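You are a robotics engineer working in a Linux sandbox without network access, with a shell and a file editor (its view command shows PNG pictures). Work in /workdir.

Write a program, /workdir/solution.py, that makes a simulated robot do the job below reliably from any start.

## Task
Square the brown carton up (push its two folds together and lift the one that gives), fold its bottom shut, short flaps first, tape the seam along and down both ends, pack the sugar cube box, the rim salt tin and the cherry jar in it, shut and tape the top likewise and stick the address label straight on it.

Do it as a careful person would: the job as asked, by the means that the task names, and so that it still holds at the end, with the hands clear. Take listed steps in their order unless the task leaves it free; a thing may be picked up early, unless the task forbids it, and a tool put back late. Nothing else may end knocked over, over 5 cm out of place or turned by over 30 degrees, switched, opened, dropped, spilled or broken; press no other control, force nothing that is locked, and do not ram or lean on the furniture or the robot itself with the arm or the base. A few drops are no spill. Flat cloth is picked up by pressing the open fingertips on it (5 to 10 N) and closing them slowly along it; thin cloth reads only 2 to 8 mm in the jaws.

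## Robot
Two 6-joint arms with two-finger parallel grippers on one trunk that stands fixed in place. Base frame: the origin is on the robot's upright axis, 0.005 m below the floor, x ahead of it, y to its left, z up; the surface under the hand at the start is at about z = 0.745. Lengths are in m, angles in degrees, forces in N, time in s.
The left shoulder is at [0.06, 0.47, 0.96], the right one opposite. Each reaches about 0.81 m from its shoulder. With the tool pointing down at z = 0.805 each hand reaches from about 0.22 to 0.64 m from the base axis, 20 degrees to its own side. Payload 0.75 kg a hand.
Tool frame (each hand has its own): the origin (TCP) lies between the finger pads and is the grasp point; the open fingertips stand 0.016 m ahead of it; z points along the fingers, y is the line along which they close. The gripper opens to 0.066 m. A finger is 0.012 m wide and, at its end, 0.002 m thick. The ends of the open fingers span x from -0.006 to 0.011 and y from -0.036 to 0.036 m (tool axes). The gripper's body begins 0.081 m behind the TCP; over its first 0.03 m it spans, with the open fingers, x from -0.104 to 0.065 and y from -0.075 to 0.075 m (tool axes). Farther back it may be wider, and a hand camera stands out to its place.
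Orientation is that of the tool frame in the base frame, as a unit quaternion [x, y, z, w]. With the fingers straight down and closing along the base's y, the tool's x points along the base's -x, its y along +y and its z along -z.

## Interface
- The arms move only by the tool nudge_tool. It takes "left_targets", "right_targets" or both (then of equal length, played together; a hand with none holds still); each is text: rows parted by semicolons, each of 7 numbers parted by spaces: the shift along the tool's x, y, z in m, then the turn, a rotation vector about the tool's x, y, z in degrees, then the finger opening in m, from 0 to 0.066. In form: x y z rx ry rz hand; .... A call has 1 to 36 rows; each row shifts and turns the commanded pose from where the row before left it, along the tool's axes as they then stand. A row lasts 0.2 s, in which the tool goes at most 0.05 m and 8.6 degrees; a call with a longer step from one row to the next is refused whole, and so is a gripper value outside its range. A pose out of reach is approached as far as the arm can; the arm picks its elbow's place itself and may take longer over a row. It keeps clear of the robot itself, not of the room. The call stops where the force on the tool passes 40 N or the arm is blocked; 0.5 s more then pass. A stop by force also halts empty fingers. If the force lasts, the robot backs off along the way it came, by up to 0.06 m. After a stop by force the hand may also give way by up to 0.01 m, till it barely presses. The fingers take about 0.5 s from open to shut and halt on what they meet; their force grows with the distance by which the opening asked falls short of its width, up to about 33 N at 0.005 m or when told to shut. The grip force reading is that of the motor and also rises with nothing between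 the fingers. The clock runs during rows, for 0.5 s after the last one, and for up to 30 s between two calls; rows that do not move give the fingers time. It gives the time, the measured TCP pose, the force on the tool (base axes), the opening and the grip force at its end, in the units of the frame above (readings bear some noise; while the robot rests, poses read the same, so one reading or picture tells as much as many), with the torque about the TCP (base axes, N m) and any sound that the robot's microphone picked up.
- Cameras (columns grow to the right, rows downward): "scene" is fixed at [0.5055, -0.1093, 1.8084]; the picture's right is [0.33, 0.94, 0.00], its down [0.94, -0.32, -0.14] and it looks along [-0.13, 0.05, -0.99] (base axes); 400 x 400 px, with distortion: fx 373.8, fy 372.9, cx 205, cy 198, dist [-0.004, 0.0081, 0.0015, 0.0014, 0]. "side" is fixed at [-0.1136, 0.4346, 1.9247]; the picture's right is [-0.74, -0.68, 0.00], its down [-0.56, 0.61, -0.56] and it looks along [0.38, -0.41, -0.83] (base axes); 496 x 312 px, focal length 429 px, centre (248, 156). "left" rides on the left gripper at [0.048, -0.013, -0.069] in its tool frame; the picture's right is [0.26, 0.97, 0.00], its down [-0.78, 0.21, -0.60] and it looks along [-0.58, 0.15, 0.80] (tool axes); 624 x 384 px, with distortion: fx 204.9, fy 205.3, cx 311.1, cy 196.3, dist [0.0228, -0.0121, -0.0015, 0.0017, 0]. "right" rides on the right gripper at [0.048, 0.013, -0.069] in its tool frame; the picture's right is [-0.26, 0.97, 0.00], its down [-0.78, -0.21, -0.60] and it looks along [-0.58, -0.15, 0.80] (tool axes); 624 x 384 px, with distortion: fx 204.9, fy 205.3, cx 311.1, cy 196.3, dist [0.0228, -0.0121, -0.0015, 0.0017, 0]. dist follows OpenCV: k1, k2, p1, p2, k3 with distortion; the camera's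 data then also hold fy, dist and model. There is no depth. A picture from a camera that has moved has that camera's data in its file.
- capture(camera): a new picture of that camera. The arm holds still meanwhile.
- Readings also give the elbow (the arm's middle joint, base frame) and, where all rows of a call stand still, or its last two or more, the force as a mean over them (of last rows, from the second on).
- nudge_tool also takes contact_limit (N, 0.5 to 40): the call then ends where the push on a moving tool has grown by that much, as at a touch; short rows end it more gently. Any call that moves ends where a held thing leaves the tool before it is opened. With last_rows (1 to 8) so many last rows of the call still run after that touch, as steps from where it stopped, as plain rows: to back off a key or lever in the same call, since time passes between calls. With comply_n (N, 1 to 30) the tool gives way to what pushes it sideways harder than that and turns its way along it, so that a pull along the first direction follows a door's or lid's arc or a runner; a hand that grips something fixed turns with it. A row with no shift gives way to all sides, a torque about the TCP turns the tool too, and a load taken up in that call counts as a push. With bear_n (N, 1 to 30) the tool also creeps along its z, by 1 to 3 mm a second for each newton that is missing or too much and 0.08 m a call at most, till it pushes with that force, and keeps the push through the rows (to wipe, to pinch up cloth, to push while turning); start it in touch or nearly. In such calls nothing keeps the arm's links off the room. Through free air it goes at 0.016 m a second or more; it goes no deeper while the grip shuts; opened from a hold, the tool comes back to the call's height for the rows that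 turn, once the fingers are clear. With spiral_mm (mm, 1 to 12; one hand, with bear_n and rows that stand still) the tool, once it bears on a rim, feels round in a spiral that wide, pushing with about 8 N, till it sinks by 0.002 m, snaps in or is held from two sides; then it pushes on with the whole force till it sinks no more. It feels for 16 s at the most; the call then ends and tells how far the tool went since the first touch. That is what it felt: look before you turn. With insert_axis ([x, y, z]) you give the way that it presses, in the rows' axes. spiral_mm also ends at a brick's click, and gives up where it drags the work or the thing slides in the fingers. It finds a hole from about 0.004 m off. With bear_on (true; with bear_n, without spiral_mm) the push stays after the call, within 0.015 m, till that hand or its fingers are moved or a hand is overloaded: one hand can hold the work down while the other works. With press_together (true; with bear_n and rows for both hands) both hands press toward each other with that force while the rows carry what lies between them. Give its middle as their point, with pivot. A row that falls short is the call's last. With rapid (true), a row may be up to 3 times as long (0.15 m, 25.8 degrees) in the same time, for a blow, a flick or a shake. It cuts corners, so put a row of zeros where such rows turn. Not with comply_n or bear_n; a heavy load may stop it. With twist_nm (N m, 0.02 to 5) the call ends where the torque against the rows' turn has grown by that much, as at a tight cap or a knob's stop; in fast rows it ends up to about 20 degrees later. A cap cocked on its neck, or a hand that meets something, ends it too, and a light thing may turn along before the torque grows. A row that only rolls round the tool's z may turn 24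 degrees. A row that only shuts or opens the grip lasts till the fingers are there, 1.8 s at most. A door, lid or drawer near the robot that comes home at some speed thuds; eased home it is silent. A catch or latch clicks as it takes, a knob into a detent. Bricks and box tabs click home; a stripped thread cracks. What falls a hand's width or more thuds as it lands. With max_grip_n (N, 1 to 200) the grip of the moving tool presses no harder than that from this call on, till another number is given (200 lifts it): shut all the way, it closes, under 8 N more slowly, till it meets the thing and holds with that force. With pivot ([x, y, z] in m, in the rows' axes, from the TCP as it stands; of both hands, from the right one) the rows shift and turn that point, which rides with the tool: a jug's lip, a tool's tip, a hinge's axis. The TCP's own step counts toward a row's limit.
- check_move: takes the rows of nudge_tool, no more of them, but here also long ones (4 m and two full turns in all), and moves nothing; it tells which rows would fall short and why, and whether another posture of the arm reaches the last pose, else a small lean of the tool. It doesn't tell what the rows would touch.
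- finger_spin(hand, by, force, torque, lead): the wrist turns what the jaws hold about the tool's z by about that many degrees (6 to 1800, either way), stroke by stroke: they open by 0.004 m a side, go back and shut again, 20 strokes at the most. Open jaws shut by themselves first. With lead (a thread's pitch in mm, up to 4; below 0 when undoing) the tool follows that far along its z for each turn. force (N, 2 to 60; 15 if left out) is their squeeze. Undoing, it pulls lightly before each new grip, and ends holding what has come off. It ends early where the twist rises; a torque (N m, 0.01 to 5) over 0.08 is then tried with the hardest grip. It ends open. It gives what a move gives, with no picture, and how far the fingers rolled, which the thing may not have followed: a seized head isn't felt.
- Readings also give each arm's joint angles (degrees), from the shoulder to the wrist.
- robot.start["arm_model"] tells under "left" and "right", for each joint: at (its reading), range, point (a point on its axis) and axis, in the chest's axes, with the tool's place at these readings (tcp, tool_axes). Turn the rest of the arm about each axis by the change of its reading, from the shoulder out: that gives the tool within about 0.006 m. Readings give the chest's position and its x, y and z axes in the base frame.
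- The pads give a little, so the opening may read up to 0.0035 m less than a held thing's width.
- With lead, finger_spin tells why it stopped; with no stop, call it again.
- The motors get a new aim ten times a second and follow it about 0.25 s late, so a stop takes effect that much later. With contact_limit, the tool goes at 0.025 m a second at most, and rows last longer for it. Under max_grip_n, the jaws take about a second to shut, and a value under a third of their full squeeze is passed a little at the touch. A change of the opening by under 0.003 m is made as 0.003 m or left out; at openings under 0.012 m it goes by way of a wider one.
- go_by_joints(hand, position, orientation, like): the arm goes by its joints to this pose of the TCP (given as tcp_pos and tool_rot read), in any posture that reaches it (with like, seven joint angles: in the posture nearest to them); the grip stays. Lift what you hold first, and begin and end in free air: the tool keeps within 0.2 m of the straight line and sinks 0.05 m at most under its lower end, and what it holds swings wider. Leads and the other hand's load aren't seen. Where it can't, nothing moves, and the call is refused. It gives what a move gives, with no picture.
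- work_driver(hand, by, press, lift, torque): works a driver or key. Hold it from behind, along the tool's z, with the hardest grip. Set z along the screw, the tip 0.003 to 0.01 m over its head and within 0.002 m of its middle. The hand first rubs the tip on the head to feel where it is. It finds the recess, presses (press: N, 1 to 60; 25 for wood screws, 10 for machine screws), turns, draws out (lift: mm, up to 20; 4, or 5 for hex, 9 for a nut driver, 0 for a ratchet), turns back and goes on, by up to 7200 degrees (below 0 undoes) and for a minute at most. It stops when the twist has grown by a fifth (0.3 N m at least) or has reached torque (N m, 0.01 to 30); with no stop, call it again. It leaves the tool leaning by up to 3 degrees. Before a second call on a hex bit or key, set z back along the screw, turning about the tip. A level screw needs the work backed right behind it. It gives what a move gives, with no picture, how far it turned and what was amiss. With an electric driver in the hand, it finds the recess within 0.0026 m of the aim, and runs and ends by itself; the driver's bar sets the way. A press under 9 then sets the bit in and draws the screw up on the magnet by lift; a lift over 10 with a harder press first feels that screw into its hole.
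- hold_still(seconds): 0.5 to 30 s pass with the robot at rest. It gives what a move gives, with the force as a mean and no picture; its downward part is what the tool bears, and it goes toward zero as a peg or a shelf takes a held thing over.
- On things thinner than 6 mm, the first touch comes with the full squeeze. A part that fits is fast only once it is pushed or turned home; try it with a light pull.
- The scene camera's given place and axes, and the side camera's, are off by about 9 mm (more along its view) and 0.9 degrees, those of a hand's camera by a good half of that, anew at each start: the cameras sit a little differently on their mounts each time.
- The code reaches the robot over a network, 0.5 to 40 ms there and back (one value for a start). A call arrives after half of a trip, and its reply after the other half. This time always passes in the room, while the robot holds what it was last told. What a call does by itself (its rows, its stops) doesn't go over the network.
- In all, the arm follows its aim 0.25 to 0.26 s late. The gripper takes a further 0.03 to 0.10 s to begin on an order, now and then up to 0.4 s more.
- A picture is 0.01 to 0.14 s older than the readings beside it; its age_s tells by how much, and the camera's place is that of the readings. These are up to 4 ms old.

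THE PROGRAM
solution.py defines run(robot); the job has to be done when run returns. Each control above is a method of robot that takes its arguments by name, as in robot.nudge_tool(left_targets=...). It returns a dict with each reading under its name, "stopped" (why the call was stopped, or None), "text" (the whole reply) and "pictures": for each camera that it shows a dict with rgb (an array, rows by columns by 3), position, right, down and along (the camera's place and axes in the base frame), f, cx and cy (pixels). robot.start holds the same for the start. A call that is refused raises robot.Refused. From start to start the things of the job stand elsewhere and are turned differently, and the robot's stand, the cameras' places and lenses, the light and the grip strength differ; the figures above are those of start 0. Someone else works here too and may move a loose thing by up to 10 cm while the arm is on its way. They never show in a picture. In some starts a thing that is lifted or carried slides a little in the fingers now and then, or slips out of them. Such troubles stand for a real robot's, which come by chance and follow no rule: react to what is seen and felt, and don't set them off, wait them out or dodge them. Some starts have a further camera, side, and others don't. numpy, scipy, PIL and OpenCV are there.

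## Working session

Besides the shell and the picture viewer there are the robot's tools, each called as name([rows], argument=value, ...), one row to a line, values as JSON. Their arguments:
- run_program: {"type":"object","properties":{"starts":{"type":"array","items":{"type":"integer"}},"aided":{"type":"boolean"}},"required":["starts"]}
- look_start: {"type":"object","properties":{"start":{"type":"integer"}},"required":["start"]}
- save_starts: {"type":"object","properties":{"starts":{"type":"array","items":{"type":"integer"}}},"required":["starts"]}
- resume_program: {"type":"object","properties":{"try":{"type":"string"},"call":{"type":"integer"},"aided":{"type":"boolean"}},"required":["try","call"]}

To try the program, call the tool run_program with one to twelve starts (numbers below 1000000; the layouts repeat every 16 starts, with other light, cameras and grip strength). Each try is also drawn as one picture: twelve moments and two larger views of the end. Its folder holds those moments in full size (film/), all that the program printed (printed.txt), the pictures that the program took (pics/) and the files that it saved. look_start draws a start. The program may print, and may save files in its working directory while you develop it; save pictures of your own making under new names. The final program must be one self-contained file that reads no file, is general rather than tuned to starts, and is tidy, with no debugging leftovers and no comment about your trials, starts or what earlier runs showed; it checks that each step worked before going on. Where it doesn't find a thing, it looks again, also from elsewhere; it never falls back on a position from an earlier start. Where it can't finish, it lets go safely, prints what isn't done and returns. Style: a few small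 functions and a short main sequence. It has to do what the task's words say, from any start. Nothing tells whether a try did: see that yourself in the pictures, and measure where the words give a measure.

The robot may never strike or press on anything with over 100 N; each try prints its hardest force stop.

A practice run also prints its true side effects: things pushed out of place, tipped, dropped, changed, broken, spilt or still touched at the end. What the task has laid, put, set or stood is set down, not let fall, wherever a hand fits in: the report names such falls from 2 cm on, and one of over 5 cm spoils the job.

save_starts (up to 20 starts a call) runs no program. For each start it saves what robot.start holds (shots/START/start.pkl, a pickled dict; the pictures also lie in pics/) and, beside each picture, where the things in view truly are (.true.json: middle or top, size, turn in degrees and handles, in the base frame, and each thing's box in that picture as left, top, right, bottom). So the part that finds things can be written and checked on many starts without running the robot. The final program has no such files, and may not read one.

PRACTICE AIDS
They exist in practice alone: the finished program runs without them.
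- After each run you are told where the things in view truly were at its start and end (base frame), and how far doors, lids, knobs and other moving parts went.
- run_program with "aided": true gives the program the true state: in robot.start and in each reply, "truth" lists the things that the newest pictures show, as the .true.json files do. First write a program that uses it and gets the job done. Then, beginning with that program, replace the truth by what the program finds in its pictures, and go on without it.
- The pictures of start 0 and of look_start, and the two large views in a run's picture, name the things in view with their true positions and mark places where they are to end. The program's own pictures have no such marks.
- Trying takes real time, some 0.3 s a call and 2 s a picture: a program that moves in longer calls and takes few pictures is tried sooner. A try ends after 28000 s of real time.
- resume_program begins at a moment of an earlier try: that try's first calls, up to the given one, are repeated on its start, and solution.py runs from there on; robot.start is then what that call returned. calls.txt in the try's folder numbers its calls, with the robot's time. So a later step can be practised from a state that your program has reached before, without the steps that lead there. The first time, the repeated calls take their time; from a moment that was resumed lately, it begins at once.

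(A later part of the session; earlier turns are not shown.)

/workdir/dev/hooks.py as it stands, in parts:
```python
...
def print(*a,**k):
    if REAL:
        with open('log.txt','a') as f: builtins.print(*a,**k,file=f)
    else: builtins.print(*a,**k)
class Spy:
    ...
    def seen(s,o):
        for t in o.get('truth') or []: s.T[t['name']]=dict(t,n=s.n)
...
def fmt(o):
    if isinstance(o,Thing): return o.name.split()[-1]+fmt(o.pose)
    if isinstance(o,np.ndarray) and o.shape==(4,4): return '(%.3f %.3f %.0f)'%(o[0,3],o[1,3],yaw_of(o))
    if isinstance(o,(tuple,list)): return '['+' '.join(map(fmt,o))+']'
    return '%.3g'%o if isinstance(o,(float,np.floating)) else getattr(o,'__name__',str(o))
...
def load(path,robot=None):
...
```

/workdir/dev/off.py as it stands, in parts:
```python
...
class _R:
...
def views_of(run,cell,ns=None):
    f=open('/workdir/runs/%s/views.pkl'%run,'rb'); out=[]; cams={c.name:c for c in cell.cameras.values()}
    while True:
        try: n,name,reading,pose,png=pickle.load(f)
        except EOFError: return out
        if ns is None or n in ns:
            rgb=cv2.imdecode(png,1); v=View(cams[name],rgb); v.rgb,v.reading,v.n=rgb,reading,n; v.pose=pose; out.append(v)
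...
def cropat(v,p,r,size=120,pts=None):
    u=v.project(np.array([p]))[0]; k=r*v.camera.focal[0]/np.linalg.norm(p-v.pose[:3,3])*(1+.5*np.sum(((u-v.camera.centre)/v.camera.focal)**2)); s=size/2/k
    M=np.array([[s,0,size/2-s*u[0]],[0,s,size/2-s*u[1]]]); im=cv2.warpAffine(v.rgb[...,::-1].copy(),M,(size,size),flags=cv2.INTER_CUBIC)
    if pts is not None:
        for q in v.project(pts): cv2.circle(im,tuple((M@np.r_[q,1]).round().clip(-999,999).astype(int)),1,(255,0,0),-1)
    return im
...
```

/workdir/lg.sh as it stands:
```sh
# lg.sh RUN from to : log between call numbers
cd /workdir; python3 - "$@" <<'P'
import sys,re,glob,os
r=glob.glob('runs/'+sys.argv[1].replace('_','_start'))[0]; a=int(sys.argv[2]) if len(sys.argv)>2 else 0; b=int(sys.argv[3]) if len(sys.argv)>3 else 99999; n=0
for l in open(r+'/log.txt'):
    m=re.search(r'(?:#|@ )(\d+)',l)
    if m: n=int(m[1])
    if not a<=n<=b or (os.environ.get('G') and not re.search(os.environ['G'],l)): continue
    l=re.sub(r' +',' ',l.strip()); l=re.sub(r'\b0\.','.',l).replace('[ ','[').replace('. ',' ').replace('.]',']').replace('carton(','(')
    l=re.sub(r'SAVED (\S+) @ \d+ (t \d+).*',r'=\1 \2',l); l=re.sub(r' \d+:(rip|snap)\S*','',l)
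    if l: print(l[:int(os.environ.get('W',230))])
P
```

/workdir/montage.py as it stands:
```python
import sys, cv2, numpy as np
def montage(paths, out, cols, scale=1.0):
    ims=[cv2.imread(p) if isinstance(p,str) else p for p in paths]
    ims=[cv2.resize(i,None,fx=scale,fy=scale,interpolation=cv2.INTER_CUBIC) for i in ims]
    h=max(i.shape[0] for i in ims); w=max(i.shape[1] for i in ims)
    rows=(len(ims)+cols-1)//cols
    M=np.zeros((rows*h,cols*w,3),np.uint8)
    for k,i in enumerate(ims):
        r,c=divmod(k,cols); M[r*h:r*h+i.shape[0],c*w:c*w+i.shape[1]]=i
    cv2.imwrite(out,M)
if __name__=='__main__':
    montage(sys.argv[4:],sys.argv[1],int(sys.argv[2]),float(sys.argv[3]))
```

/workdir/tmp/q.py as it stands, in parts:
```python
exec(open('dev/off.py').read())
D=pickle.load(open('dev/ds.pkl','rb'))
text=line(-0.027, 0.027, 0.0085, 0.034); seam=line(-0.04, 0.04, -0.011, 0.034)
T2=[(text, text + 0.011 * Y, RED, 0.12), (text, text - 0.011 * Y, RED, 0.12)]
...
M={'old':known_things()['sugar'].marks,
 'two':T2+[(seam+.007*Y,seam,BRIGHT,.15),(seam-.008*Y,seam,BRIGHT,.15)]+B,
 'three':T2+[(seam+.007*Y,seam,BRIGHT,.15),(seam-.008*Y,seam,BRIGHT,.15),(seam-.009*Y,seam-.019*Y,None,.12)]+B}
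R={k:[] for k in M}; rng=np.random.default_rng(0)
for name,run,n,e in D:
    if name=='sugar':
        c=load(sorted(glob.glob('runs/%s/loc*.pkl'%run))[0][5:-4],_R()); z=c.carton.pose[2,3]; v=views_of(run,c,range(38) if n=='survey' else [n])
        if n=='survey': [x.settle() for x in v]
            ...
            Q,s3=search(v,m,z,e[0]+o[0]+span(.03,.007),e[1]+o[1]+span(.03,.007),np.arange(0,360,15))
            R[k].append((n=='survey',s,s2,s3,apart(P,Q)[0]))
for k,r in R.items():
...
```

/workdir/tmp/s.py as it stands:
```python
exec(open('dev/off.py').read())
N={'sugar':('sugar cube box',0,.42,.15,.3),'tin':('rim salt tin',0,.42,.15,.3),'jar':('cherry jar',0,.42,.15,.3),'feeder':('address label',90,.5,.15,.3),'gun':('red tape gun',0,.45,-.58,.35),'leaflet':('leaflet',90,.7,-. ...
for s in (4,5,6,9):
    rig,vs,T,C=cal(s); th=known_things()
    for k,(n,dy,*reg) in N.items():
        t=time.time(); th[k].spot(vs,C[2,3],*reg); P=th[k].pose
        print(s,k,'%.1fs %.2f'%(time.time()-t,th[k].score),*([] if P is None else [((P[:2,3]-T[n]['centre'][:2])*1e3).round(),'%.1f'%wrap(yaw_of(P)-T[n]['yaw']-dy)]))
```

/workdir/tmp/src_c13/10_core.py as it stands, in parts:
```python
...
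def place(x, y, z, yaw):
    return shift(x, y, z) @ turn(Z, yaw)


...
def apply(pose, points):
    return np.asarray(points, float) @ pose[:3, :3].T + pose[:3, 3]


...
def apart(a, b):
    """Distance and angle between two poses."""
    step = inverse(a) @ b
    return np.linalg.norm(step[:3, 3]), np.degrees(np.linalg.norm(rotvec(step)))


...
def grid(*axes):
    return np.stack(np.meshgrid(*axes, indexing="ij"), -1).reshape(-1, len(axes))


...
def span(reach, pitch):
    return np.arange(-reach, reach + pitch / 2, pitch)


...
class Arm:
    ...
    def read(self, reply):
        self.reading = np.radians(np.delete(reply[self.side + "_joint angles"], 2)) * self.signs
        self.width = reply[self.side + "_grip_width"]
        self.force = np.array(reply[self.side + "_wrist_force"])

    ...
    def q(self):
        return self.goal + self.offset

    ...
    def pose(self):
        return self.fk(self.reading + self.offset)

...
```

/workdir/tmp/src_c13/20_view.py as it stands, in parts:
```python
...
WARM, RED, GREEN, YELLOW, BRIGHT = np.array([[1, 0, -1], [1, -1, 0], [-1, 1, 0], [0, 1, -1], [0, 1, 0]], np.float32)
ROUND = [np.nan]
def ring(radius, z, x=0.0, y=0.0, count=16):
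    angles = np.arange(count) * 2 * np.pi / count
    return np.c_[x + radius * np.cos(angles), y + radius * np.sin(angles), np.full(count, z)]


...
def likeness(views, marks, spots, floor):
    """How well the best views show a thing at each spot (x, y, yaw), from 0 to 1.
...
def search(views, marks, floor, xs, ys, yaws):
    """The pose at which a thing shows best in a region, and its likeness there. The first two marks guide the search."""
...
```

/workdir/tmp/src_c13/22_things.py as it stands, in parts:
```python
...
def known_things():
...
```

```bash
cd /workdir && python3 - <<'E'
s=open('tmp/q.py').read()
s=s.replace("if name=='sugar':","if name=='sugar' and n!='survey':").replace("R={k:","del M['old'],M['two']; ims=[]\nR={k:")
s=s.replace("            R[k].append","            if apart(P,Q)[0]>.003 or s3<.7: print(run,n,'%.2f %.2f %.2f %.3f'%(s,s2,s3,apart(P,Q)[0])); ims.append(cropat(v[0],Q[:3,3],.09,170,apply(Q,grid((-.045,0,.045),(-.025,0,.025),[.034]))))\n            R[k].append")
s+="\nims=(ims+[ims[0]*0]*14)[:14]; cv2.imwrite('tmp/v.png',np.vstack([np.hstack(ims[i:i+7]) for i in (0,7)]))"
open('tmp/q2.py','w').write(s)
E
python3 tmp/q2.py
```

```text
100_start10 442 0.55 0.40 0.54 0.000
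100_start6 133 0.72 0.81 0.81 0.017
102_start21 381 0.81 0.65 0.81 0.016
102_start27 273 0.69 0.24 0.68 0.002
105_start6 168 0.73 0.82 0.82 0.017
109_start6 139 0.76 0.82 0.82 0.016
114_start6 135 0.72 0.83 0.83 0.016
115_start41 492 0.85 0.17 0.85 0.022
three 0 true [0.545 0.779 0.877] margin [-0.108  0.15   0.303] found [0.545 0.797 0.877] wrong [0.016 0.017 0.017 0.022]Traceback (most recent call last):
  File "/workdir/tmp/q2.py", line 25, in <module>
    q=r[r[:,0]==sv]; print(k,sv,'true',np.percentile(q[:,1],[0,10,50]),'margin',np.percentile(q[:,1]-q[:,2],[0,10,50]),'found',np.percentile(q[:,3],[0,10,50]),'wrong',np.sort(q[:,4])[-4:])
                                       ~~~~~~~~~~~~~^^^^^^^^^^^^^^^^^^
    return _quantile_unchecked(
        a, q, axis, out, overwrite_input, method, keepdims, weights)
    return _ureduce(a,
                    func=_quantile_ureduce_func,
    ...<5 lines>...
                    overwrite_input=overwrite_input,
                    method=method)
    r = func(a, **kwargs)
    result = _quantile(arr,
                       quantiles=q,
    ...<2 lines>...
                       out=out,
                       weights=wgt)
    slices_having_nans = np.isnan(arr[-1, ...])
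                                  ~~~^^^^^^^^^
IndexError: index -1 is out of bounds for axis 0 with size 0
```

View /workdir/tmp/v.png

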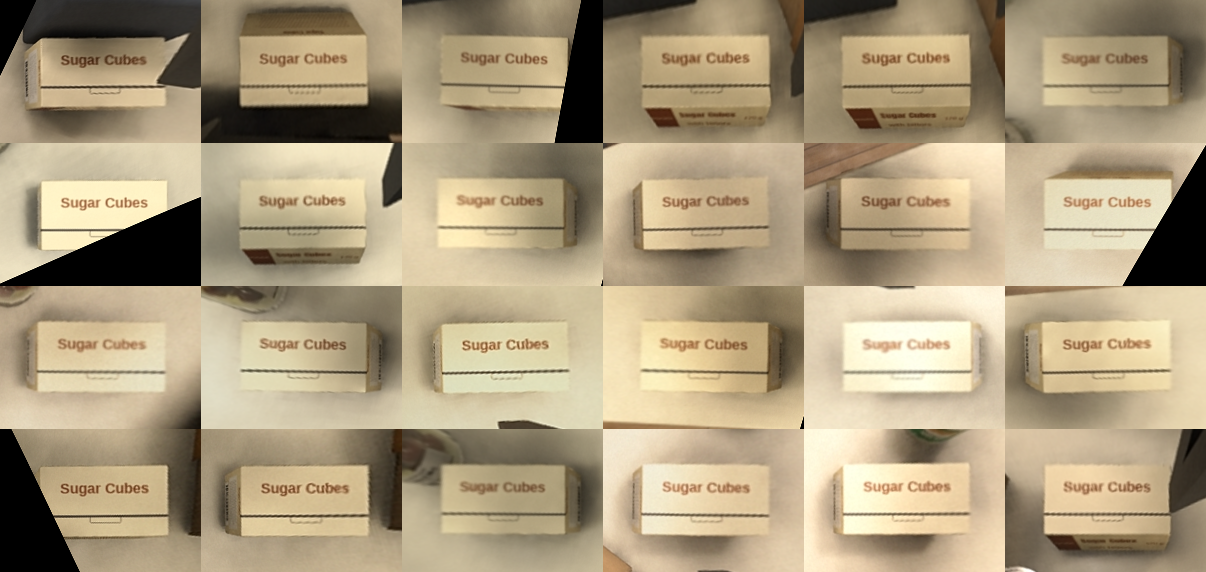

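```bash
cd /workdir && python3 - <<'E'
s=open('tmp/q.py').read()
a=s.index("M={"); b=s.index("R={k:")
s=s[:a]+"M={'far':T2+[(seam+.007*Y,seam,BRIGHT,.15),(seam-.008*Y,seam,BRIGHT,.15),(seam+.031*Y,seam+.049*Y,None,.12)]+B}\n"+s[b:]
s=s.replace("            R[k].append","            if apart(P,Q)[0]>.003 or s3<.7: print(run,n,'%.2f %.2f %.2f %.3f'%(s,s2,s3,apart(P,Q)[0]),fmt(P),fmt(Q))\n            R[k].append")
open('tmp/q2.py','w').write(s)
E
python3 tmp/q2.py
```

```text
100_start10 442 0.69 0.39 0.69 0.000 (0.251 0.187 -99) (0.251 0.187 -99)
100_start10 485 0.73 0.50 0.83 0.021 (0.248 0.184 -98) (0.228 0.186 81)
102_start24 398 0.82 0.40 0.88 0.021 (0.274 0.048 111) (0.294 0.055 -68)
102_start24 448 0.81 0.40 0.88 0.021 (0.274 0.048 111) (0.293 0.057 -69)
102_start24 498 0.83 0.42 0.87 0.021 (0.275 0.048 111) (0.294 0.055 -68)
102_start27 273 0.63 0.32 0.63 0.000 (0.390 0.100 34) (0.390 0.100 34)
114_start24 374 0.83 0.41 0.88 0.021 (0.274 0.046 111) (0.293 0.055 -69)
115_start14 455 0.69 0.50 0.84 0.021 (0.244 0.154 -92) (0.223 0.152 88)
115_start15 613 0.70 0.38 0.70 0.000 (0.313 0.084 64) (0.313 0.084 64)
115_start37 581 0.80 0.62 0.87 0.021 (0.281 -0.008 -90) (0.260 -0.010 91)
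115_start41 467 0.77 0.45 0.86 0.021 (0.322 0.115 92) (0.343 0.115 -89)
115_start41 492 0.83 0.26 0.86 0.022 (0.322 0.116 91) (0.343 0.119 -89)
far 0 true [0.631 0.768 0.847] margin [0.11  0.209 0.328] found [0.631 0.779 0.857] wrong [0.021 0.021 0.021 0.022]
far 1 true [0.739 0.784 0.858] margin [0.126 0.234 0.36 ] found [0.739 0.784 0.858] wrong [0.    0.    0.001 0.001]
```

```bash
cd /workdir && sed -i "s/(seam+.031\*Y,seam+.049\*Y,None,.12)\]/(seam+.031*Y,seam+.049*Y,None,.12),(seam-.009*Y,seam-.029*Y,None,.12)]/" tmp/q2.py && python3 tmp/q2.py
```

```text
100_start10 442 0.00 0.39 0.50 0.005 (0.253 0.190 -94) (0.252 0.195 -101)
100_start10 485 0.72 0.41 0.83 0.021 (0.248 0.184 -98) (0.228 0.186 82)
102_start21 381 0.80 0.60 0.80 0.017 (0.283 0.027 -78) (0.287 0.011 -77)
102_start27 273 0.66 0.28 0.66 0.000 (0.391 0.100 34) (0.390 0.100 34)
115_start14 455 0.71 0.46 0.84 0.021 (0.244 0.154 -92) (0.223 0.152 88)
far 0 true [0.    0.722 0.835] margin [-0.386  0.174  0.3  ] found [0.496 0.732 0.837] wrong [0.005 0.017 0.021 0.021]
far 1 true [0.767 0.804 0.856] margin [0.124 0.204 0.338] found [0.766 0.803 0.856] wrong [0. 0. 0. 0.]
```

```bash
cd /workdir && cat > tmp/q3.py <<'E'
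exec(open('dev/off.py').read())
D=pickle.load(open('dev/ds.pkl','rb')); out=[]; seen=set()
for name,run,n,e in D:
    if name=='tin' and n!='survey':
        c=load(sorted(glob.glob('runs/%s/loc*.pkl'%run))[0][5:-4],_R()); z=c.carton.pose[2,3]; v=views_of(run,c,[n]); m=known_things()['tin'].marks
        P,s=search(v,m,z,e[0]+span(.008,.008),e[1]+span(.008,.008),ROUND)
        key=(run.split('start')[1],round(e[0],2),round(e[1],2),v[0].camera.name)
        if key in seen: continue
        seen.add(key)
        F=place(P[0,3],P[1,3],z,np.degrees(np.arctan2(*(v[0].pose-P)[1::-1,3])))
        im=cropat(v[0],P[:3,3]+.02*Z,.06,170,apply(F,ring(.027,.034))); cv2.putText(im,' '.join('%d'%(99*likeness(v,[k],np.array([[P[0,3],P[1,3],np.nan]]),z)[0]) for k in m),(2,12),0,.45,(0,0,255)); out.append((s,im))
out.sort(key=lambda o:o[0]); ims=[o[1] for o in out[:14]+out[-7:]]; print(np.round([o[0] for o in out],2))
cv2.imwrite('tmp/v.png',np.vstack([np.hstack(ims[i:i+7]) for i in (0,7,14)]))
E
python3 tmp/q3.py
```

```text
[0.41 0.53 0.54 0.55 0.55 0.58 0.58 0.59 0.61 0.65 0.65 0.66 0.67 0.69 0.7  0.7  0.71 0.72 0.72 0.74 0.75 0.76 0.77 0.77 0.77 0.78 0.78 0.79 0.79 0.8  0.81 0.81 0.81 0.82 0.82 0.83 0.83 0.84 0.84 0.84 0.85 0.87 0.87
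 0.89 0.89 0.9  0.91 0.91 0.96]
```

View /workdir/tmp/v.png

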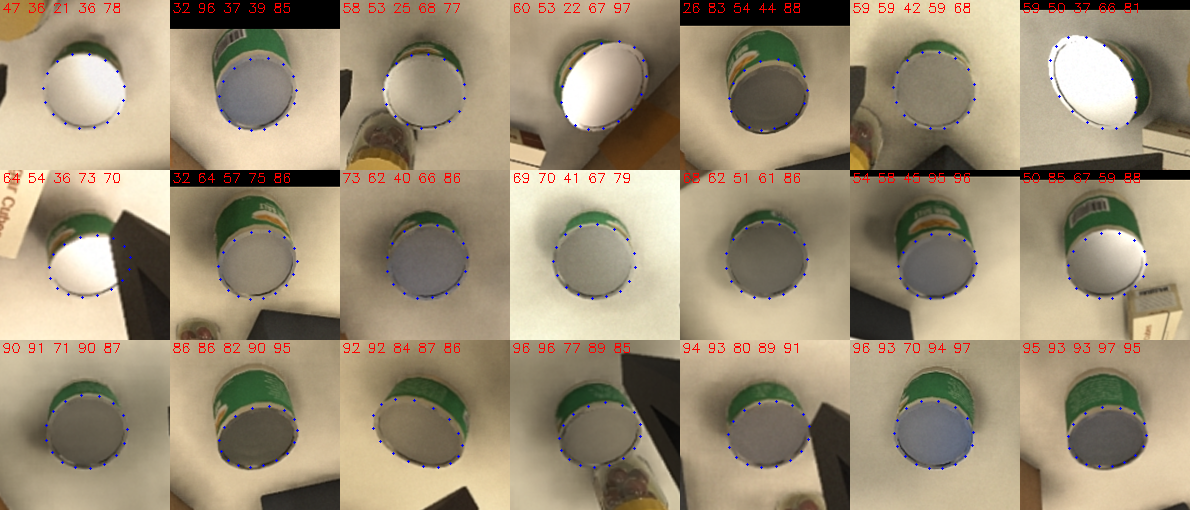

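```bash
cd /workdir && W=260 sh lg.sh 115_23 0 600 | grep -v "^#[0-9]* \(reach\|open_f\|bend_p\|press_\|run_ta\|crease\|felt\|carried\|gun\)" | cut -c1-230 | sed 's/ tilt.*//' | head -48; cat src/45_flaps.py
```

```text
spot carton .73 (.272 -.170 -8) [12 -19] -3; spot box .90 (.332 .033 33) [-5 -1] 1; spot tin .56 (.325 .149 0) [-4 -] ; spot jar .80 (.436 -.049 0) [-5 1] ; spot feeder .77 (.535 .080 -42) [-2 -] 0; spot gun .72 (.307 -.686 -25) [
#46 LOC (.256 -.152 -5) moved (-.000 .002 -0) skew 0 hits [170] err [3 1 -1] yaw .1 th 2 fl 0 ? 0 0 | 0 ? 0 0
?open_flat 0s no; ?open_the_carton 8s no; plan open_the_carton 6s room 9 [(.380 -.180 5) .06]
?open_the_carton 0s [(.380 -.180 5) .06] room 9; ?open_the_carton 0s no; plan move_it_away 0s room 14 [(.332 .063 33)]
plan remove 0s room 15 [move_good 0 box(.332 .033 33) 0 90 (.332 .063 33) .085]
spot box .89 (.332 .033 31) [-5 -1] -1
#62 left box [7 -2 -1] yaw -1 w 60.2 65.9
?open_the_carton 0s [(.380 -.180 5) .06] room 9; ?open_the_carton 0s no; plan move_it_away 3s room 9 [(.556 -.079 0)]
plan remove 0s room 9 [move_good 1 jar(.436 -.049 0) 0 75 (.556 -.079 0) .085]
spot jar .89 (.440 -.052 0) [-1 -2]
#82 left jar [4 - -1] yaw -139 w 60.2 59.9
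plan slide_flat 0s room 9 [(.256 -.152 -5) (.380 -.180 5) .009 0 77 .035]
touch l .0 touch r .4#130 LOC (.362 -.182 8) moved (-.018 -.001 3) skew 0 hits [257] err [4 2 -1] yaw .1 th 2 fl 0 ? 0 0 | 0 ? 0 0
?open_flat 0s [(.362 -.182 8) 0 .06] room 12; touch l -.4 touch r -.1#154 reach r[2 -12 4] err [2 12 -1] yaw .1 th 2 fl 0 ? 0 0 | 0 0 0 0
#178 LOC (.366 -.260 -83) moved (.026 -.007 -1) skew 6 hits [189, 50] err [- 2 -2] yaw .6 roll 90
=square_up178 t 300
?stand_it_up 0s [(.366 -.260 -83) (.380 -.180 -82) [.012 .03] .02] room 15;#195 felt roll 90 th 90 l[-124 11 31] f34 r[124 -12 32 123 54 33] f24 lag 8
#210 LOC (.378 -.185 -81) moved (.005 -.002 1) skew 2 hits [233, 111] err [-1 2 -1] yaw -.3 roll 0
=stand_on_end210 t 355
?crease_short_flaps 0s [(.378 -.185 -81) 30 90] room 15; plan crease_short_flaps 0s room 15 [(.378 -.185 -81) 30 90]
#227 LOC (.380 -.187 -80) moved (.003 .001 1) skew 1 hits [191] err [-1 2 -1] yaw -.3 roll 0
?crease_short_flaps 0s [(.380 -.187 -80) 110 0] room 15; plan crease_short_flaps 0s room 15 [(.380 -.187 -80) 110 0]
#244 LOC (.382 -.191 -80) moved (.004 .001 0) skew -0 hits [201] err [-1  -1] yaw -.2 roll 0
=crease244 t 428
?work_on_the_carton 0s [(.380 -.180 -48)] room 15; plan slide 0s room 15 [(.382 -.191 -80) (.380 -.180 -48) 9 45]
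#272 LOC (.380 -.184 -48) moved (.003 -.002 -0) skew 0 hits [215] err [-1 1 -1] yaw -.6 roll 0
?close 0s [(.380 -.184 -48)] room 15;=place_for_taping272 t 472
#306 LOC (.385 -.182 -46) moved (.002 .004 3) skew -5 hits [124] err [4 - -1] yaw .2 roll 0
=shut306 t 535
?take_gun 0s no; plan move_it_away 0s room 11 [(.397 -.686 -25)]
plan remove 0s room 15 [shove_gun gun(.307 -.686 -25) (.397 -.686 -25) 180]
spot gun .61 NO
spot gun .61 (.302 -.683 -22) [-7 4] 1
spot gun .94 (.396 -.689 -25) [-8 2] -0
plan run_tape 0s room 15 [(.385 -.182 -46) 118 0]
#380 LOC (.387 -.186 -44) moved (.004 -.001 1) skew -1 hits [220] err [ 1 -1] yaw -1.1 roll 0
shows .95
=tape380 t 702
?work_on_the_carton 3s [(.400 -.180 -90)] room 9; plan slide 0s room 15 [(.387 -.186 -44) (.400 -.180 -90) 9 45]
#411 LOC (.403 -.182 -92) moved (.002 .003 -2) skew -2 hits [204] err [-1 1 -1] yaw .1 roll 0
?turn_it_over 0s [(.403 -.182 -92)] room 10; plan roll_over 0s room 10 [(.403 -.182 -92) (.403 -.182 -92) [-.006 -.036] .02]
#442 LOC (.411 -.182 -90) moved (.000 .008 2) skew 3 hits [194] err [-1 1 -85] yaw .1 roll -180
shows .06
=turn_upright442 t 802
?move_good 0s [1 box(.332 .063 33) 0 76 (.411 -.183 -90) .23] room 12; plan move_good 0s room 12 [1 box(.332 .063 33) 0 76 (.411 -.183 -90) .23]
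spot box .85 (.337 .063 31) [-2 -2] -1
#458 left box [3 2 -2] yaw -1 w 65.9 60.2
#467 LOC (.411 -.182 -90) moved (-.000 .000 -0) skew 2 hits [187] err [-1 1 -2] yaw .3 roll -180


# ---------------------------------------------------------------- folding the flaps

def on_flap(inward, angle, reach, along, gap):
    """A point a gap outside the flap that folds along `inward`, when that is folded by an angle."""
    cos, sin = np.cos(np.radians(angle)), np.sin(np.radians(angle))
    hinge = -inward * (0.122, 0.087, 0) + Z * (0.056 if inward[1] else 0.0515) + along * np.abs(np.cross(Z, inward))
    return hinge + reach * (sin * inward + cos * Z) + gap * (sin * Z - cos * inward)


def crease_short_flaps(rig, frame, fold, roll):
    """Folds both short flaps in by an angle and lets them spring back. With a roll, the right hand pushes with a pad."""
    left, right = rig.arms
    left.grip, right.grip = OPEN, 0.05 if roll else 0.0

    def left_tips(angle, gap):
        return tips(on_flap(X, angle, 0.064, 0, gap + 0.003), 0, np.interp(angle, (0, 30, 70), (3, 21, 55)))

    def right_tips(angle, gap):
        side = 0.002 if roll else np.interp(angle, (0, 90), (0.012, 0.003))
        return shift(-right.grip / 2) @ tips(on_flap(-X, angle, np.interp(angle, (0, 60), (0.068, 0.061)), 0, gap + side), 0, 90, roll)

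    def routes(stages):
        return {left: [frame @ left_tips(*stage) for stage in stages], right: [frame @ right_tips(*stage) for stage in stages]}

    folding = routes([(0, 0.022), *((angle, 0) for angle in range(0, fold + 1, 10))])
    rig.enter(folding)
    rig.move(folding, step=0.008)
    rig.move(routes([(angle, 0) for angle in range(fold, fold // 3, -12)]), step=0.008)
    rig.move({left: [shift(z=0.01) @ left.aim @ shift(z=-0.06)], right: [shift(z=0.07) @ right.aim]}, step=0.02)


def press_front_flap(rig, frame):
    right = rig.right
    route = [frame @ tips(on_flap(Y, angle, np.interp(angle, (40, 70), (0.071, 0.062)), np.interp(angle, (70, 80), (-0.07, 0.05)), gap),
                          90, np.interp(angle, (0, 60, 80, 90), (45, 60, 60, 80)))
             for angle, gap in ((0, 0.04), *((angle, 0.002) for angle in range(0, 91, 10)))]
    right.grip = 0.03
    rig.enter({right: route}, frame[2, 3] + 0.19)
    rig.move({right: route})


def press_back_flap(rig, frame):
    """Presses the back flap down with the left hand, which stays astride the seam and relieves the right."""
    left = rig.left
    route = [frame @ tips(on_flap(-Y, angle, 0.065, -0.048, gap), -28, 40) @ shift(y=-0.034)
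             for angle, gap in ((25, 0.03), *((angle, 0.004) for angle in range(30, 91, 10)))]
    left.grip = OPEN
    rig.enter({left: route}, frame[2, 3] + 0.19)
    rig.move({left: route})
    rig.bear(left, 8)
    rig.rise(rig.right)


def fold_long_flaps(rig, frame):
    """Folds the long flaps over the short ones, which the right hand holds down meanwhile."""
    left, right = rig.arms
    pinch = [frame @ shift(x, 0.087, 0.056) @ turn(X, angle) @ tips([0, 0, 0.06], 0, 12)
             for x, angle in ((-0.17, 0), *((-0.09, angle) for angle in range(0, 71, 10)))]
    wedge = [frame @ shift(0.065, y, z) @ turn(X, 30) @ tips([0, 0, 0], 0, 51, -90) @ shift(y=0.019)
             for y, z in ((0.027, 0.19), (0.027, 0.047), (0.013, 0.097), (0.013, 0.19))]
    left.grip, right.grip = 0.05, 0.036
    rig.enter({left: pinch}, frame[2, 3] + 0.1)
    rig.move({left: pinch[1:2]})
    rig.jaws(left, 0)
    rig.holds(left, 0.0005, 0.008, "flap")
    rig.enter({right: wedge}, frame[2, 3] + 0.19)
    rig.move({right: wedge[1:2]})
    rig.move({left: pinch[1:6]}, step=0.008, degrees=4)
    rig.move({right: wedge[2:]})
    rig.move({left: pinch[6:]}, step=0.008, degrees=4)
    press_front_flap(rig, frame)
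    rig.jaws(left, 0.02)
    rig.move({left: [left.aim @ shift(z=-0.07)]})
    press_back_flap(rig, frame)


def bring_carton(cell, yaws, work):
    """Slides the carton to the handiest place at one of these angles with room for some work on it, unless it has that."""
    carton = cell.carton

    def ways(end):
        return [(carton, end, dip, aslant) for dip, aslant in ((9, 45), (35, 45), (9, 25), (30, 25), (45, 30))]

    def work_on_the_carton(rig, end):
        rig.fill(apply(end, carton.points))
        work(rig, carton.at(end))
        rig.also(slide, ways(end))

    for least, worth in ((0.005, (0.015, 5)), (0.001, (0.008, 3)), *[(-0.003, (0.004, 2))] * 3):
        if min(yaws) - 6 < yaw_of(carton.pose) < max(yaws) + 6 and possible(cell, work, [(carton,)], cell.besides(carton), least):
            return carton
        end, = make_room(cell, work_on_the_carton, zip(work_places(carton, yaws)))
        if np.any(np.greater(apart(carton.pose, end), worth)):
            perform(cell, slide, ways(end), cell.besides(carton))
            carton.pose = end
            cell.locate(carton)
    raise Failed("the carton does not slide")


def creasings(carton):
    """The options for each pass over the short flaps. An untaped carton gets a gentle one first."""
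    passes = ((30, (90, -90)), (110, [0]))[SHUT in carton.ends:]
    return [[(carton.frame, fold, roll) for roll in rolls] for fold, rolls in passes]


def room_to_crease(rig, carton):
    """Counts the room for creasing a carton that may come to stand a little turned."""
    for yaw in (4, -4):
        for options in creasings(carton.at(carton.pose @ turn(Z, yaw)))[::-1]:
            rig.also(crease_short_flaps, options)


def crease(cell):
    """Folds the short flaps at the carton's upper end."""
    carton = cell.carton
    for i in range(len(creasings(carton))):
        if not possible(cell, crease_short_flaps, creasings(carton)[i], cell.besides(carton), -0.001):
            bring_carton(cell, ACROSS, room_to_crease)
        perform(cell, crease_short_flaps, creasings(carton)[i], cell.besides(carton))
        cell.locate(carton)


def place_for_taping(cell):
    def close(rig, carton):
        fold_long_flaps(rig, carton.frame)
        for droop in (21, 0):
            hold_gun(rig.right, inverse(GUN_GRASP) @ turn(Y, droop, GUN_PADS))
            run_tape(rig, carton.frame, 106, 15)

    bring_carton(cell, ASLANT, close)


def shut(cell):
    """Folds the long flaps down; the left hand stays on them."""
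    carton = cell.carton
    fold_long_flaps(cell, carton.frame)
    cell.locate(Carton(carton.pose, 0, carton.ends[0], SHUT), arms=[cell.right])


def tape(cell):
    """Tapes the seam. If the left hand has had to let go of the flaps, they are pressed down again first."""
    carton, gun = cell.carton, cell.things["gun"]
    if not cell.left.push.any():
        if cell.shows(TAPED):
            return
        press_front_flap(cell, carton.frame)
        press_back_flap(cell, carton.frame)
        cell.locate(carton, arms=[cell.right])
    free(cell, gun, take_gun, lambda moved: [(moved,)])
    take_gun(cell, gun)
    perform(cell, run_tape, itertools.product([carton.frame], (118, 106), (0, 15, 30)), cell.besides(carton, gun))
    cell.put_back(cell.right)
    cell.locate(carton)
    require(cell.shows(TAPED), "the tape is not on the seam")
```

```bash
cd /workdir && W=400 sh lg.sh 115_23 467 495 | sed 's/ tilt.*//' | head -12; echo; W=400 sh lg.sh 115_28 385 520 | grep -v "^#[0-9]* \(reach\|open_f\|bend_p\|press_\|run_ta\|crease\|felt\|carried\|gun\)" | sed 's/ tilt.*//' | head -40; grep -n "def work_places" -A12 src/40_carton.py; grep -n "^ACROSS\|^ASLANT" src/*.py; grep -n "def slide(" -A32 src/40_carton.py
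```

```text
#467 LOC (.411 -.182 -90) moved (-.000 .000 -0) skew 2 hits [187] err [-1 1 -2] yaw .3 roll -180
?move_good 0s [1 tin(.325 .149 0) 60 53 (.412 -.101 30) .23] room 12; plan move_good 0s room 12 [1 tin(.325 .149 0) 60 53 (.412 -.101 30) .23]
spot tin .55 NO
spot tin .54 (.331 .149 0) [2 -]
#483 left tin [6 -1 -2] yaw 16 w 65.9 63.8
#492 LOC (.411 -.182 -90) moved (.000 -.000 0) skew 2 hits [196] err [-1 1 -2] yaw .1 roll -180
?move_good 0s no; ?move_good 0s no; ?stand_aside 0s no; ?work_on_the_carton 2s no; ?move_good 0s no; ?move_good 0s no;
FAILED there is no room to take a good ['pack_all', 'require']
#493 err [-1 1 -2] yaw .1 roll -180
=fail493 t 913

#385 LOC (.391 -.180 -92) moved (-.000 .006 0) skew 2 hits [220] err [-4 -3 -85] yaw .6 roll -180
shows .11
=turn_upright385 t 700
?move_good 0s no; plan move_it_away 1s room 12 [(.330 .090 90)]
plan remove 0s room 15 [move_good 0 box(.384 .126 -149) 0 90 (.330 .090 -90) .085]
spot box .78 (.384 .127 -149) [3 -2] -1
#401 left box [-5 -4 -] yaw 1 w 59.8 66.1
plan move_good 0s room 12 [1 box(.330 .090 90) 0 76 (.391 -.181 88) .23]
spot box .81 (.330 .093 91) [4 -2] -180
#421 left box [2 - -2] yaw -179 w 59.8 59.8
#430 LOC (.391 -.180 -92) moved (-.000 .000 -0) skew 2 hits [222] err [-5 -3 -2] yaw .6 roll -180
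?move_good 0s no; plan move_it_away 5s room 2 [(.360 .000 0)]
plan remove 1s room 2 [move_good 0 tin(.515 .116 0) 0 62 (.360 .000 -40) .085]
spot tin .91 (.514 .117 0) [1 -3]
#446 left tin [-6 - -] yaw 7 w 63.7 66.1
plan move_good 0s room 12 [1 tin(.360 .000 0) 330 53 (.393 -.099 118) .23]
spot tin .84 (.358 .000 0) [3 -4]
#466 left tin [1 -2 -2] yaw -33 w 63.7 64.0
#475 LOC (.391 -.179 -92) moved (-.000 .000 0) skew 2 hits [218] err [-4 -3 -2] yaw .6 roll -180
?move_good 0s [1 jar(.453 .029 0) 0 53 (.388 -.261 -92) .23] room 8; plan move_good 0s room 8 [1 jar(.453 .029 0) 0 53 (.388 -.261 -92) .23]
spot jar .78 (.456 .026 0) [3 -6]
#491 left jar [-4 1 -2] yaw 75 w 63.7 60.5
#500 LOC (.391 -.179 -92) moved (.000 -.000 -0) skew 2 hits [218] err [-4 -2 -2] yaw .6 roll -180
=pack_all500 t 938
?crease_short_flaps 0s [(.391 -.179 -92) 110 0] room 15; plan crease_short_flaps 0s room 15 [(.391 -.179 -92) 110 0]
#517 LOC (.393 -.182 -91) moved (.002 .002 1) skew 2 hits [188] err [-4 -3 -2] yaw .7 roll -180
=crease517 t 977
?work_on_the_carton 15s no;
FAILED there is no room to work on the carton ['place_for_taping', 'bring_carton', 'make_room', 'choose', 'choose', 'rehearse']
#518 err [-4 -3 -2] yaw .7 roll -180
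=fail518 t 977
193:def work_places(carton, yaws):
194-    """Places for the carton between the two arms, the handiest first."""
195-    return around(place(0.38, -0.18, carton.pose[2, 3], yaws[0]), np.arange(-0.06, 0.13, 0.02), span(0.125, 0.025), np.subtract(yaws, yaws[0]))
196-
197-
198-def stand_on_end(cell):
199-    """Stands the tube up with its bottom flaps on top."""
200-    def stand_it_up(rig, carton, goal, *way):
201-        room_to_crease(rig, goal)
202-        roll_over(rig, carton, goal, *way)
203-
204-    carton = cell.carton
205-    goals = [Carton(pose, 0, *carton.ends) for pose in work_places(carton, ACROSS)]
src/40_carton.py:5:ACROSS, ASLANT = (-82, -74, -90, -66, -98), (-48, -56, -40, -64)
169:def slide(rig, carton, end, dip, aslant):
170-    """Slides the standing carton over the table, held by its end walls, or by two corners once it is upright."""
171-    left, right = rig.arms
172-    route = [between(carton.pose, end, share) for share in np.linspace(0, 1, 5)]
173-    rig.stand(apply(end, carton.corners * 0.6))
174-    rig.fill(np.vstack([apply(pose, carton.points) for pose in route[1:]]))
175-    diagonal = turn(Z, -np.degrees(np.arctan2(WIDE, LONG)))
176-
177-    def by_walls(frames, gap):
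178-        return {left: [frame @ tips((-LONG - gap, 0, 0.03), 0, dip) for frame in frames],
179-                right: [frame @ tips((LONG + gap + 0.006, 0, 0.03), 0, 112) for frame in frames]}
180-
181-    def by_corners(frames, gap):
182-        def astride(yaw, dip):
183-            return shift(-gap) @ inverse(diagonal) @ tips((-LONG, WIDE, 0.03) + OPEN / 2 * heading(yaw - 90), -yaw, dip)
184-
185-        return {left: [frame @ astride(aslant, dip) for frame in frames], right: [frame @ turn(Z, 180) @ astride(aslant, 57 - aslant / 2) for frame in frames]}
186-
187-    if carton.ends[0] == SHUT:
188-        carry(rig, by_corners, [pose @ carton.stance @ diagonal for pose in route], (OPEN, OPEN), 0.008)
189-    else:
190-        carry(rig, by_walls, [pose @ carton.stance for pose in route], (0, OPEN), 0.007 if SHUT in carton.ends else 0.0035)
191-
192-
193-def work_places(carton, yaws):
194-    """Places for the carton between the two arms, the handiest first."""
195-    return around(place(0.38, -0.18, carton.pose[2, 3], yaws[0]), np.arange(-0.06, 0.13, 0.02), span(0.125, 0.025), np.subtract(yaws, yaws[0]))
196-
197-
198-def stand_on_end(cell):
199-    """Stands the tube up with its bottom flaps on top."""
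200-    def stand_it_up(rig, carton, goal, *way):
201-        room_to_crease(rig, goal)
```

```bash
cd /workdir && grep -n "alike\|\.yaws\|confirm\|shove_gun" src/*.py | cut -c1-170; sed -n 1,75p src/50_tape.py; cat src/70_label.py
```

```text
src/10_core.py:103:def alike(pose, other):
src/22_things.py:15:        self.name, self.marks, self.boxes, self.pitch, self.yaws = name, marks, np.array(boxes), pitch, np.array(yaws)
src/22_things.py:34:        pose, score = search(views, self.marks, near[2], near[0] + steps, near[1] + steps, self.yaws)
src/22_things.py:36:            self.pose = pose if self.pose is None else alike(pose, self.pose)
src/28_cell.py:94:    def confirm(self, arm, thing):
src/30_plan.py:42:    def confirm(self, arm, thing):
src/50_tape.py:14:def shove_gun(rig, gun, end, roll):
src/50_tape.py:20:    rig.confirm(right, gun)
src/50_tape.py:58:    rig.confirm(right, gun)
src/50_tape.py:73:        cell.confirm(cell.right, gun)
src/60_pack.py:14:    return (0, 180) if len(good.yaws) > 1 else range(0, 360, 30)
src/60_pack.py:23:    rig.confirm(arm, good)
src/60_pack.py:69:        return [(shove_gun, thing, end, roll) for roll in (0, 180)]
src/60_pack.py:70:    turns, end = ((0, 180), alike(end, thing.pose)) if len(thing.yaws) > 1 else ((0, -40, 40), end)
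src/60_pack.py:84:    ends = around(near, span(0.21, 0.03), span(0.09, 0.03), (0, -30, 30)[:len(thing.yaws)])
src/60_pack.py:124:        handy = place(0.3, 0.03, good.pose[2, 3], 90 * (len(good.yaws) > 1))
src/70_label.py:23:    rig.confirm(left, feeder)


# ---------------------------------------------------------------- the tape gun

GUN_GRASP = tips([-0.034, -0.019, 0.0186], 0, 56, 180)
GUN_PADS, GUN_HUB = (-0.033, 0, 0.022), ring(0.038, 0.053, 0.036, 0.008, 100)
GUN_BALLS = np.array([(0.01, 0, 0.029, 0), (-0.14, -0.019, 0.029, 0.018), (-0.1, -0.019, 0.029, 0.018), (0.11, -0.025, 0.029, 0.028),
                      (0.14, -0.051, 0.012, 0.013), (0.14, -0.051, 0.046, 0.013),
                      *((*point, 0.031) for point in ring(0.027, 0.029, 0.033, 0.008, 6))])
TAPED = [(line(-0.11, 0.11, 0, SHUT), line(-0.11, 0.11, y, SHUT), WARM, 0.25) for y in (-0.05, 0.05)]
ROLLER, ON_WALL, ON_TOP = shift(0.14, -0.051, 0.029), LONG + 0.0125, SHUT + 0.012


def shove_gun(rig, gun, end, roll):
    """Slides the tape gun over the table by its handle."""
    right, grasp = rig.right, tips([-0.052, -0.019, 0.018], 0, 90, roll)
    rig.stand(apply(end, [(0.033, 0.008, 0), (-0.06, 0, 0)]))
    right.grip = 0.05
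    rig.enter({right: [shift(z=0.15) @ gun.pose @ grasp, gun.pose @ grasp, end @ grasp]})
    rig.confirm(right, gun)
    rig.move({right: [gun.pose @ shift(z=0.05) @ grasp, gun.pose @ grasp]})
    rig.jaws(right, 0)
    rig.holds(right, 0.015, 0.028, gun.name)
    rig.move({right: [between(gun.pose, end, share) @ grasp for share in (0.5, 1)]}, step=0.008, degrees=2)
    rig.jaws(right, 0.05)
    rig.move({right: [shift(z=0.15) @ end @ grasp]}, step=0.02)


def hold_gun(arm, seat):
    """Notes that a hand holds the tape gun at a pose in the tool's frame."""
    arm.held, arm.load = seat, (0.42, np.c_[apply(seat, GUN_BALLS[:, :3]), GUN_BALLS[:, 3]])


def check_gun(rig):
    """Measures how the tape gun has slid and swung in the fingers, by the outline of its roll's red hub."""
    right = rig.right
    rig.holds(right, 0.015, 0.028, "tape gun")
    for view in rig.look(right):
        view.figure = np.clip((view.tone - view.camera.card) @ RED / 0.5, 0, 1.1)
        fits = []
        for rough in (-10, 0, 10, 20):
            def seat(numbers):
                return inverse(GUN_GRASP) @ shift(*numbers[:3]) @ turn(Y, rough + numbers[3], GUN_PADS)

            numbers, hits = fit_edges([view], lambda trial: apply(right.pose @ seat(trial), GUN_HUB),
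                                      np.array([0.01, 0.004, 0.01, 10]), (36, 24, 14, 8, 5, 4))
            fits.append((hits, seat(numbers * (1, 0, 1, 1))))
        hits, seat = max(fits, key=lambda fit: fit[0])
        require(hits > 20, "the tape gun has slipped in the fingers")
        hold_gun(right, seat)


def take_gun(rig, gun):
    """Lifts the tape gun by its handle, close to the roll."""
    right = rig.right
    right.grip = 0.045
    rig.enter({right: [gun.pose @ shift(-0.03, 0, 0.15) @ GUN_GRASP, gun.pose @ GUN_GRASP]})
    rig.confirm(right, gun)
    rig.move({right: [gun.pose @ shift(z=0.07) @ GUN_GRASP, gun.pose @ GUN_GRASP]})
    rig.jaws(right, 0)
    rig.holds(right, 0.015, 0.028, gun.name)
    right.taken = right.q
    hold_gun(right, inverse(GUN_GRASP))
    rig.move({right: [gun.pose @ shift(z=0.09) @ GUN_GRASP]}, step=0.008)
    check_gun(rig)


def return_gun(cell):
    gun = cell.things["gun"]
    if np.any(np.greater(apart(gun.pose, cell.gun_home), (0.025, 12))):
        perform(cell, remove, removals(gun, cell.gun_home), cell.besides(gun))
        gun.pose = cell.gun_home
        cell.confirm(cell.right, gun)




# ---------------------------------------------------------------- the label

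LABEL = shift(-0.01, 0.04, SHUT)
LABELLED = [(*border(-0.067, 0.047, 0.002, 0.078, SHUT, 0.006), -WARM, 0.2)] * 2


def stick_label(rig, feeder, carton, roll):
    """Peels the label off its feeder with the left hand, and dabs it down on the carton with the right."""
    left, right = rig.arms
    pinch, spot = tips([-0.04, 0, 0.073], 0, 20, roll), carton.frame @ LABEL
    lay = [spot @ tips([x, 0, z], 0, 20, roll) for x, z in ((-0.02, 0.1), (-0.02, 0.055), (-0.034, 0.03), (-0.039, 0.012))]

    def dab(x):
        press = spot @ tips([x, 0, 0], 180, 80)
        rig.move({right: [shift(z=0.015) @ right.aim, shift(z=0.015) @ press, press]}, step=0.008)
        rig.bear(right, 8)
        rig.bear(right, 0)

    left.grip, right.grip = OPEN, 0.04
    rig.enter({left: [feeder.pose @ tips([-0.06, 0, 0.19], 0, 55, roll)]})
    rig.confirm(left, feeder)
    left.grip = 0.024
    approach = [feeder.pose @ shift(z=z) @ pinch @ shift(z=-back) for z, back in ((0.03, 0.05), (0, 0.04), (0, 0))]
    rig.enter({left: approach + lay}, feeder.pose[2, 3] + 0.24)
    for pose in approach[1:]:
        rig.move({left: [pose]}, step=0.008)
        rig.avoid(left, carton)
    rig.jaws(left, 0)
    rig.move({left: [feeder.pose @ shift(x, 0, z) @ pinch for x, z in ((0, 0.015), (-0.02, 0.03), (-0.03, 0.08), (-0.03, 0.14))]}, step=0.006)
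    rig.enter({right: [spot @ tips([x, 0, z], 180, 80) for x, z in ((0.09, 0.06), (0.047, 0), (-0.05, 0))]})
    rig.move({left: lay[:1]}, step=0.02)
    rig.move({left: lay[1:]}, step=0.006)
    for x in (0.047, 0.033, 0.019):
        dab(x)
    rig.jaws(left, 0.012)
    rig.move({left: [spot @ tips([x, 0, z], 0, 20, roll) for x, z in ((-0.08, 0.014), (-0.16, 0.05))]}, step=0.007)
    for x in (0.005, -0.009, -0.023, -0.037, -0.051):
        dab(x)
    rig.rise(left, right)


def label(cell):
    def ways(carton):
        return [(feeder, carton, roll) for roll in (90, -90)]

    def room_to_label(rig, carton):
        rig.also(stick_label, ways(carton), [thing for thing in rig.things if thing is not feeder])

    feeder = cell.things["feeder"]
    if not cell.shows(LABELLED):
        carton = bring_carton(cell, ASLANT, room_to_label)
        perform(cell, stick_label, ways(carton), cell.besides(feeder, carton))
        cell.locate(carton)
        require(cell.shows(LABELLED), "the label is not in its place")
```

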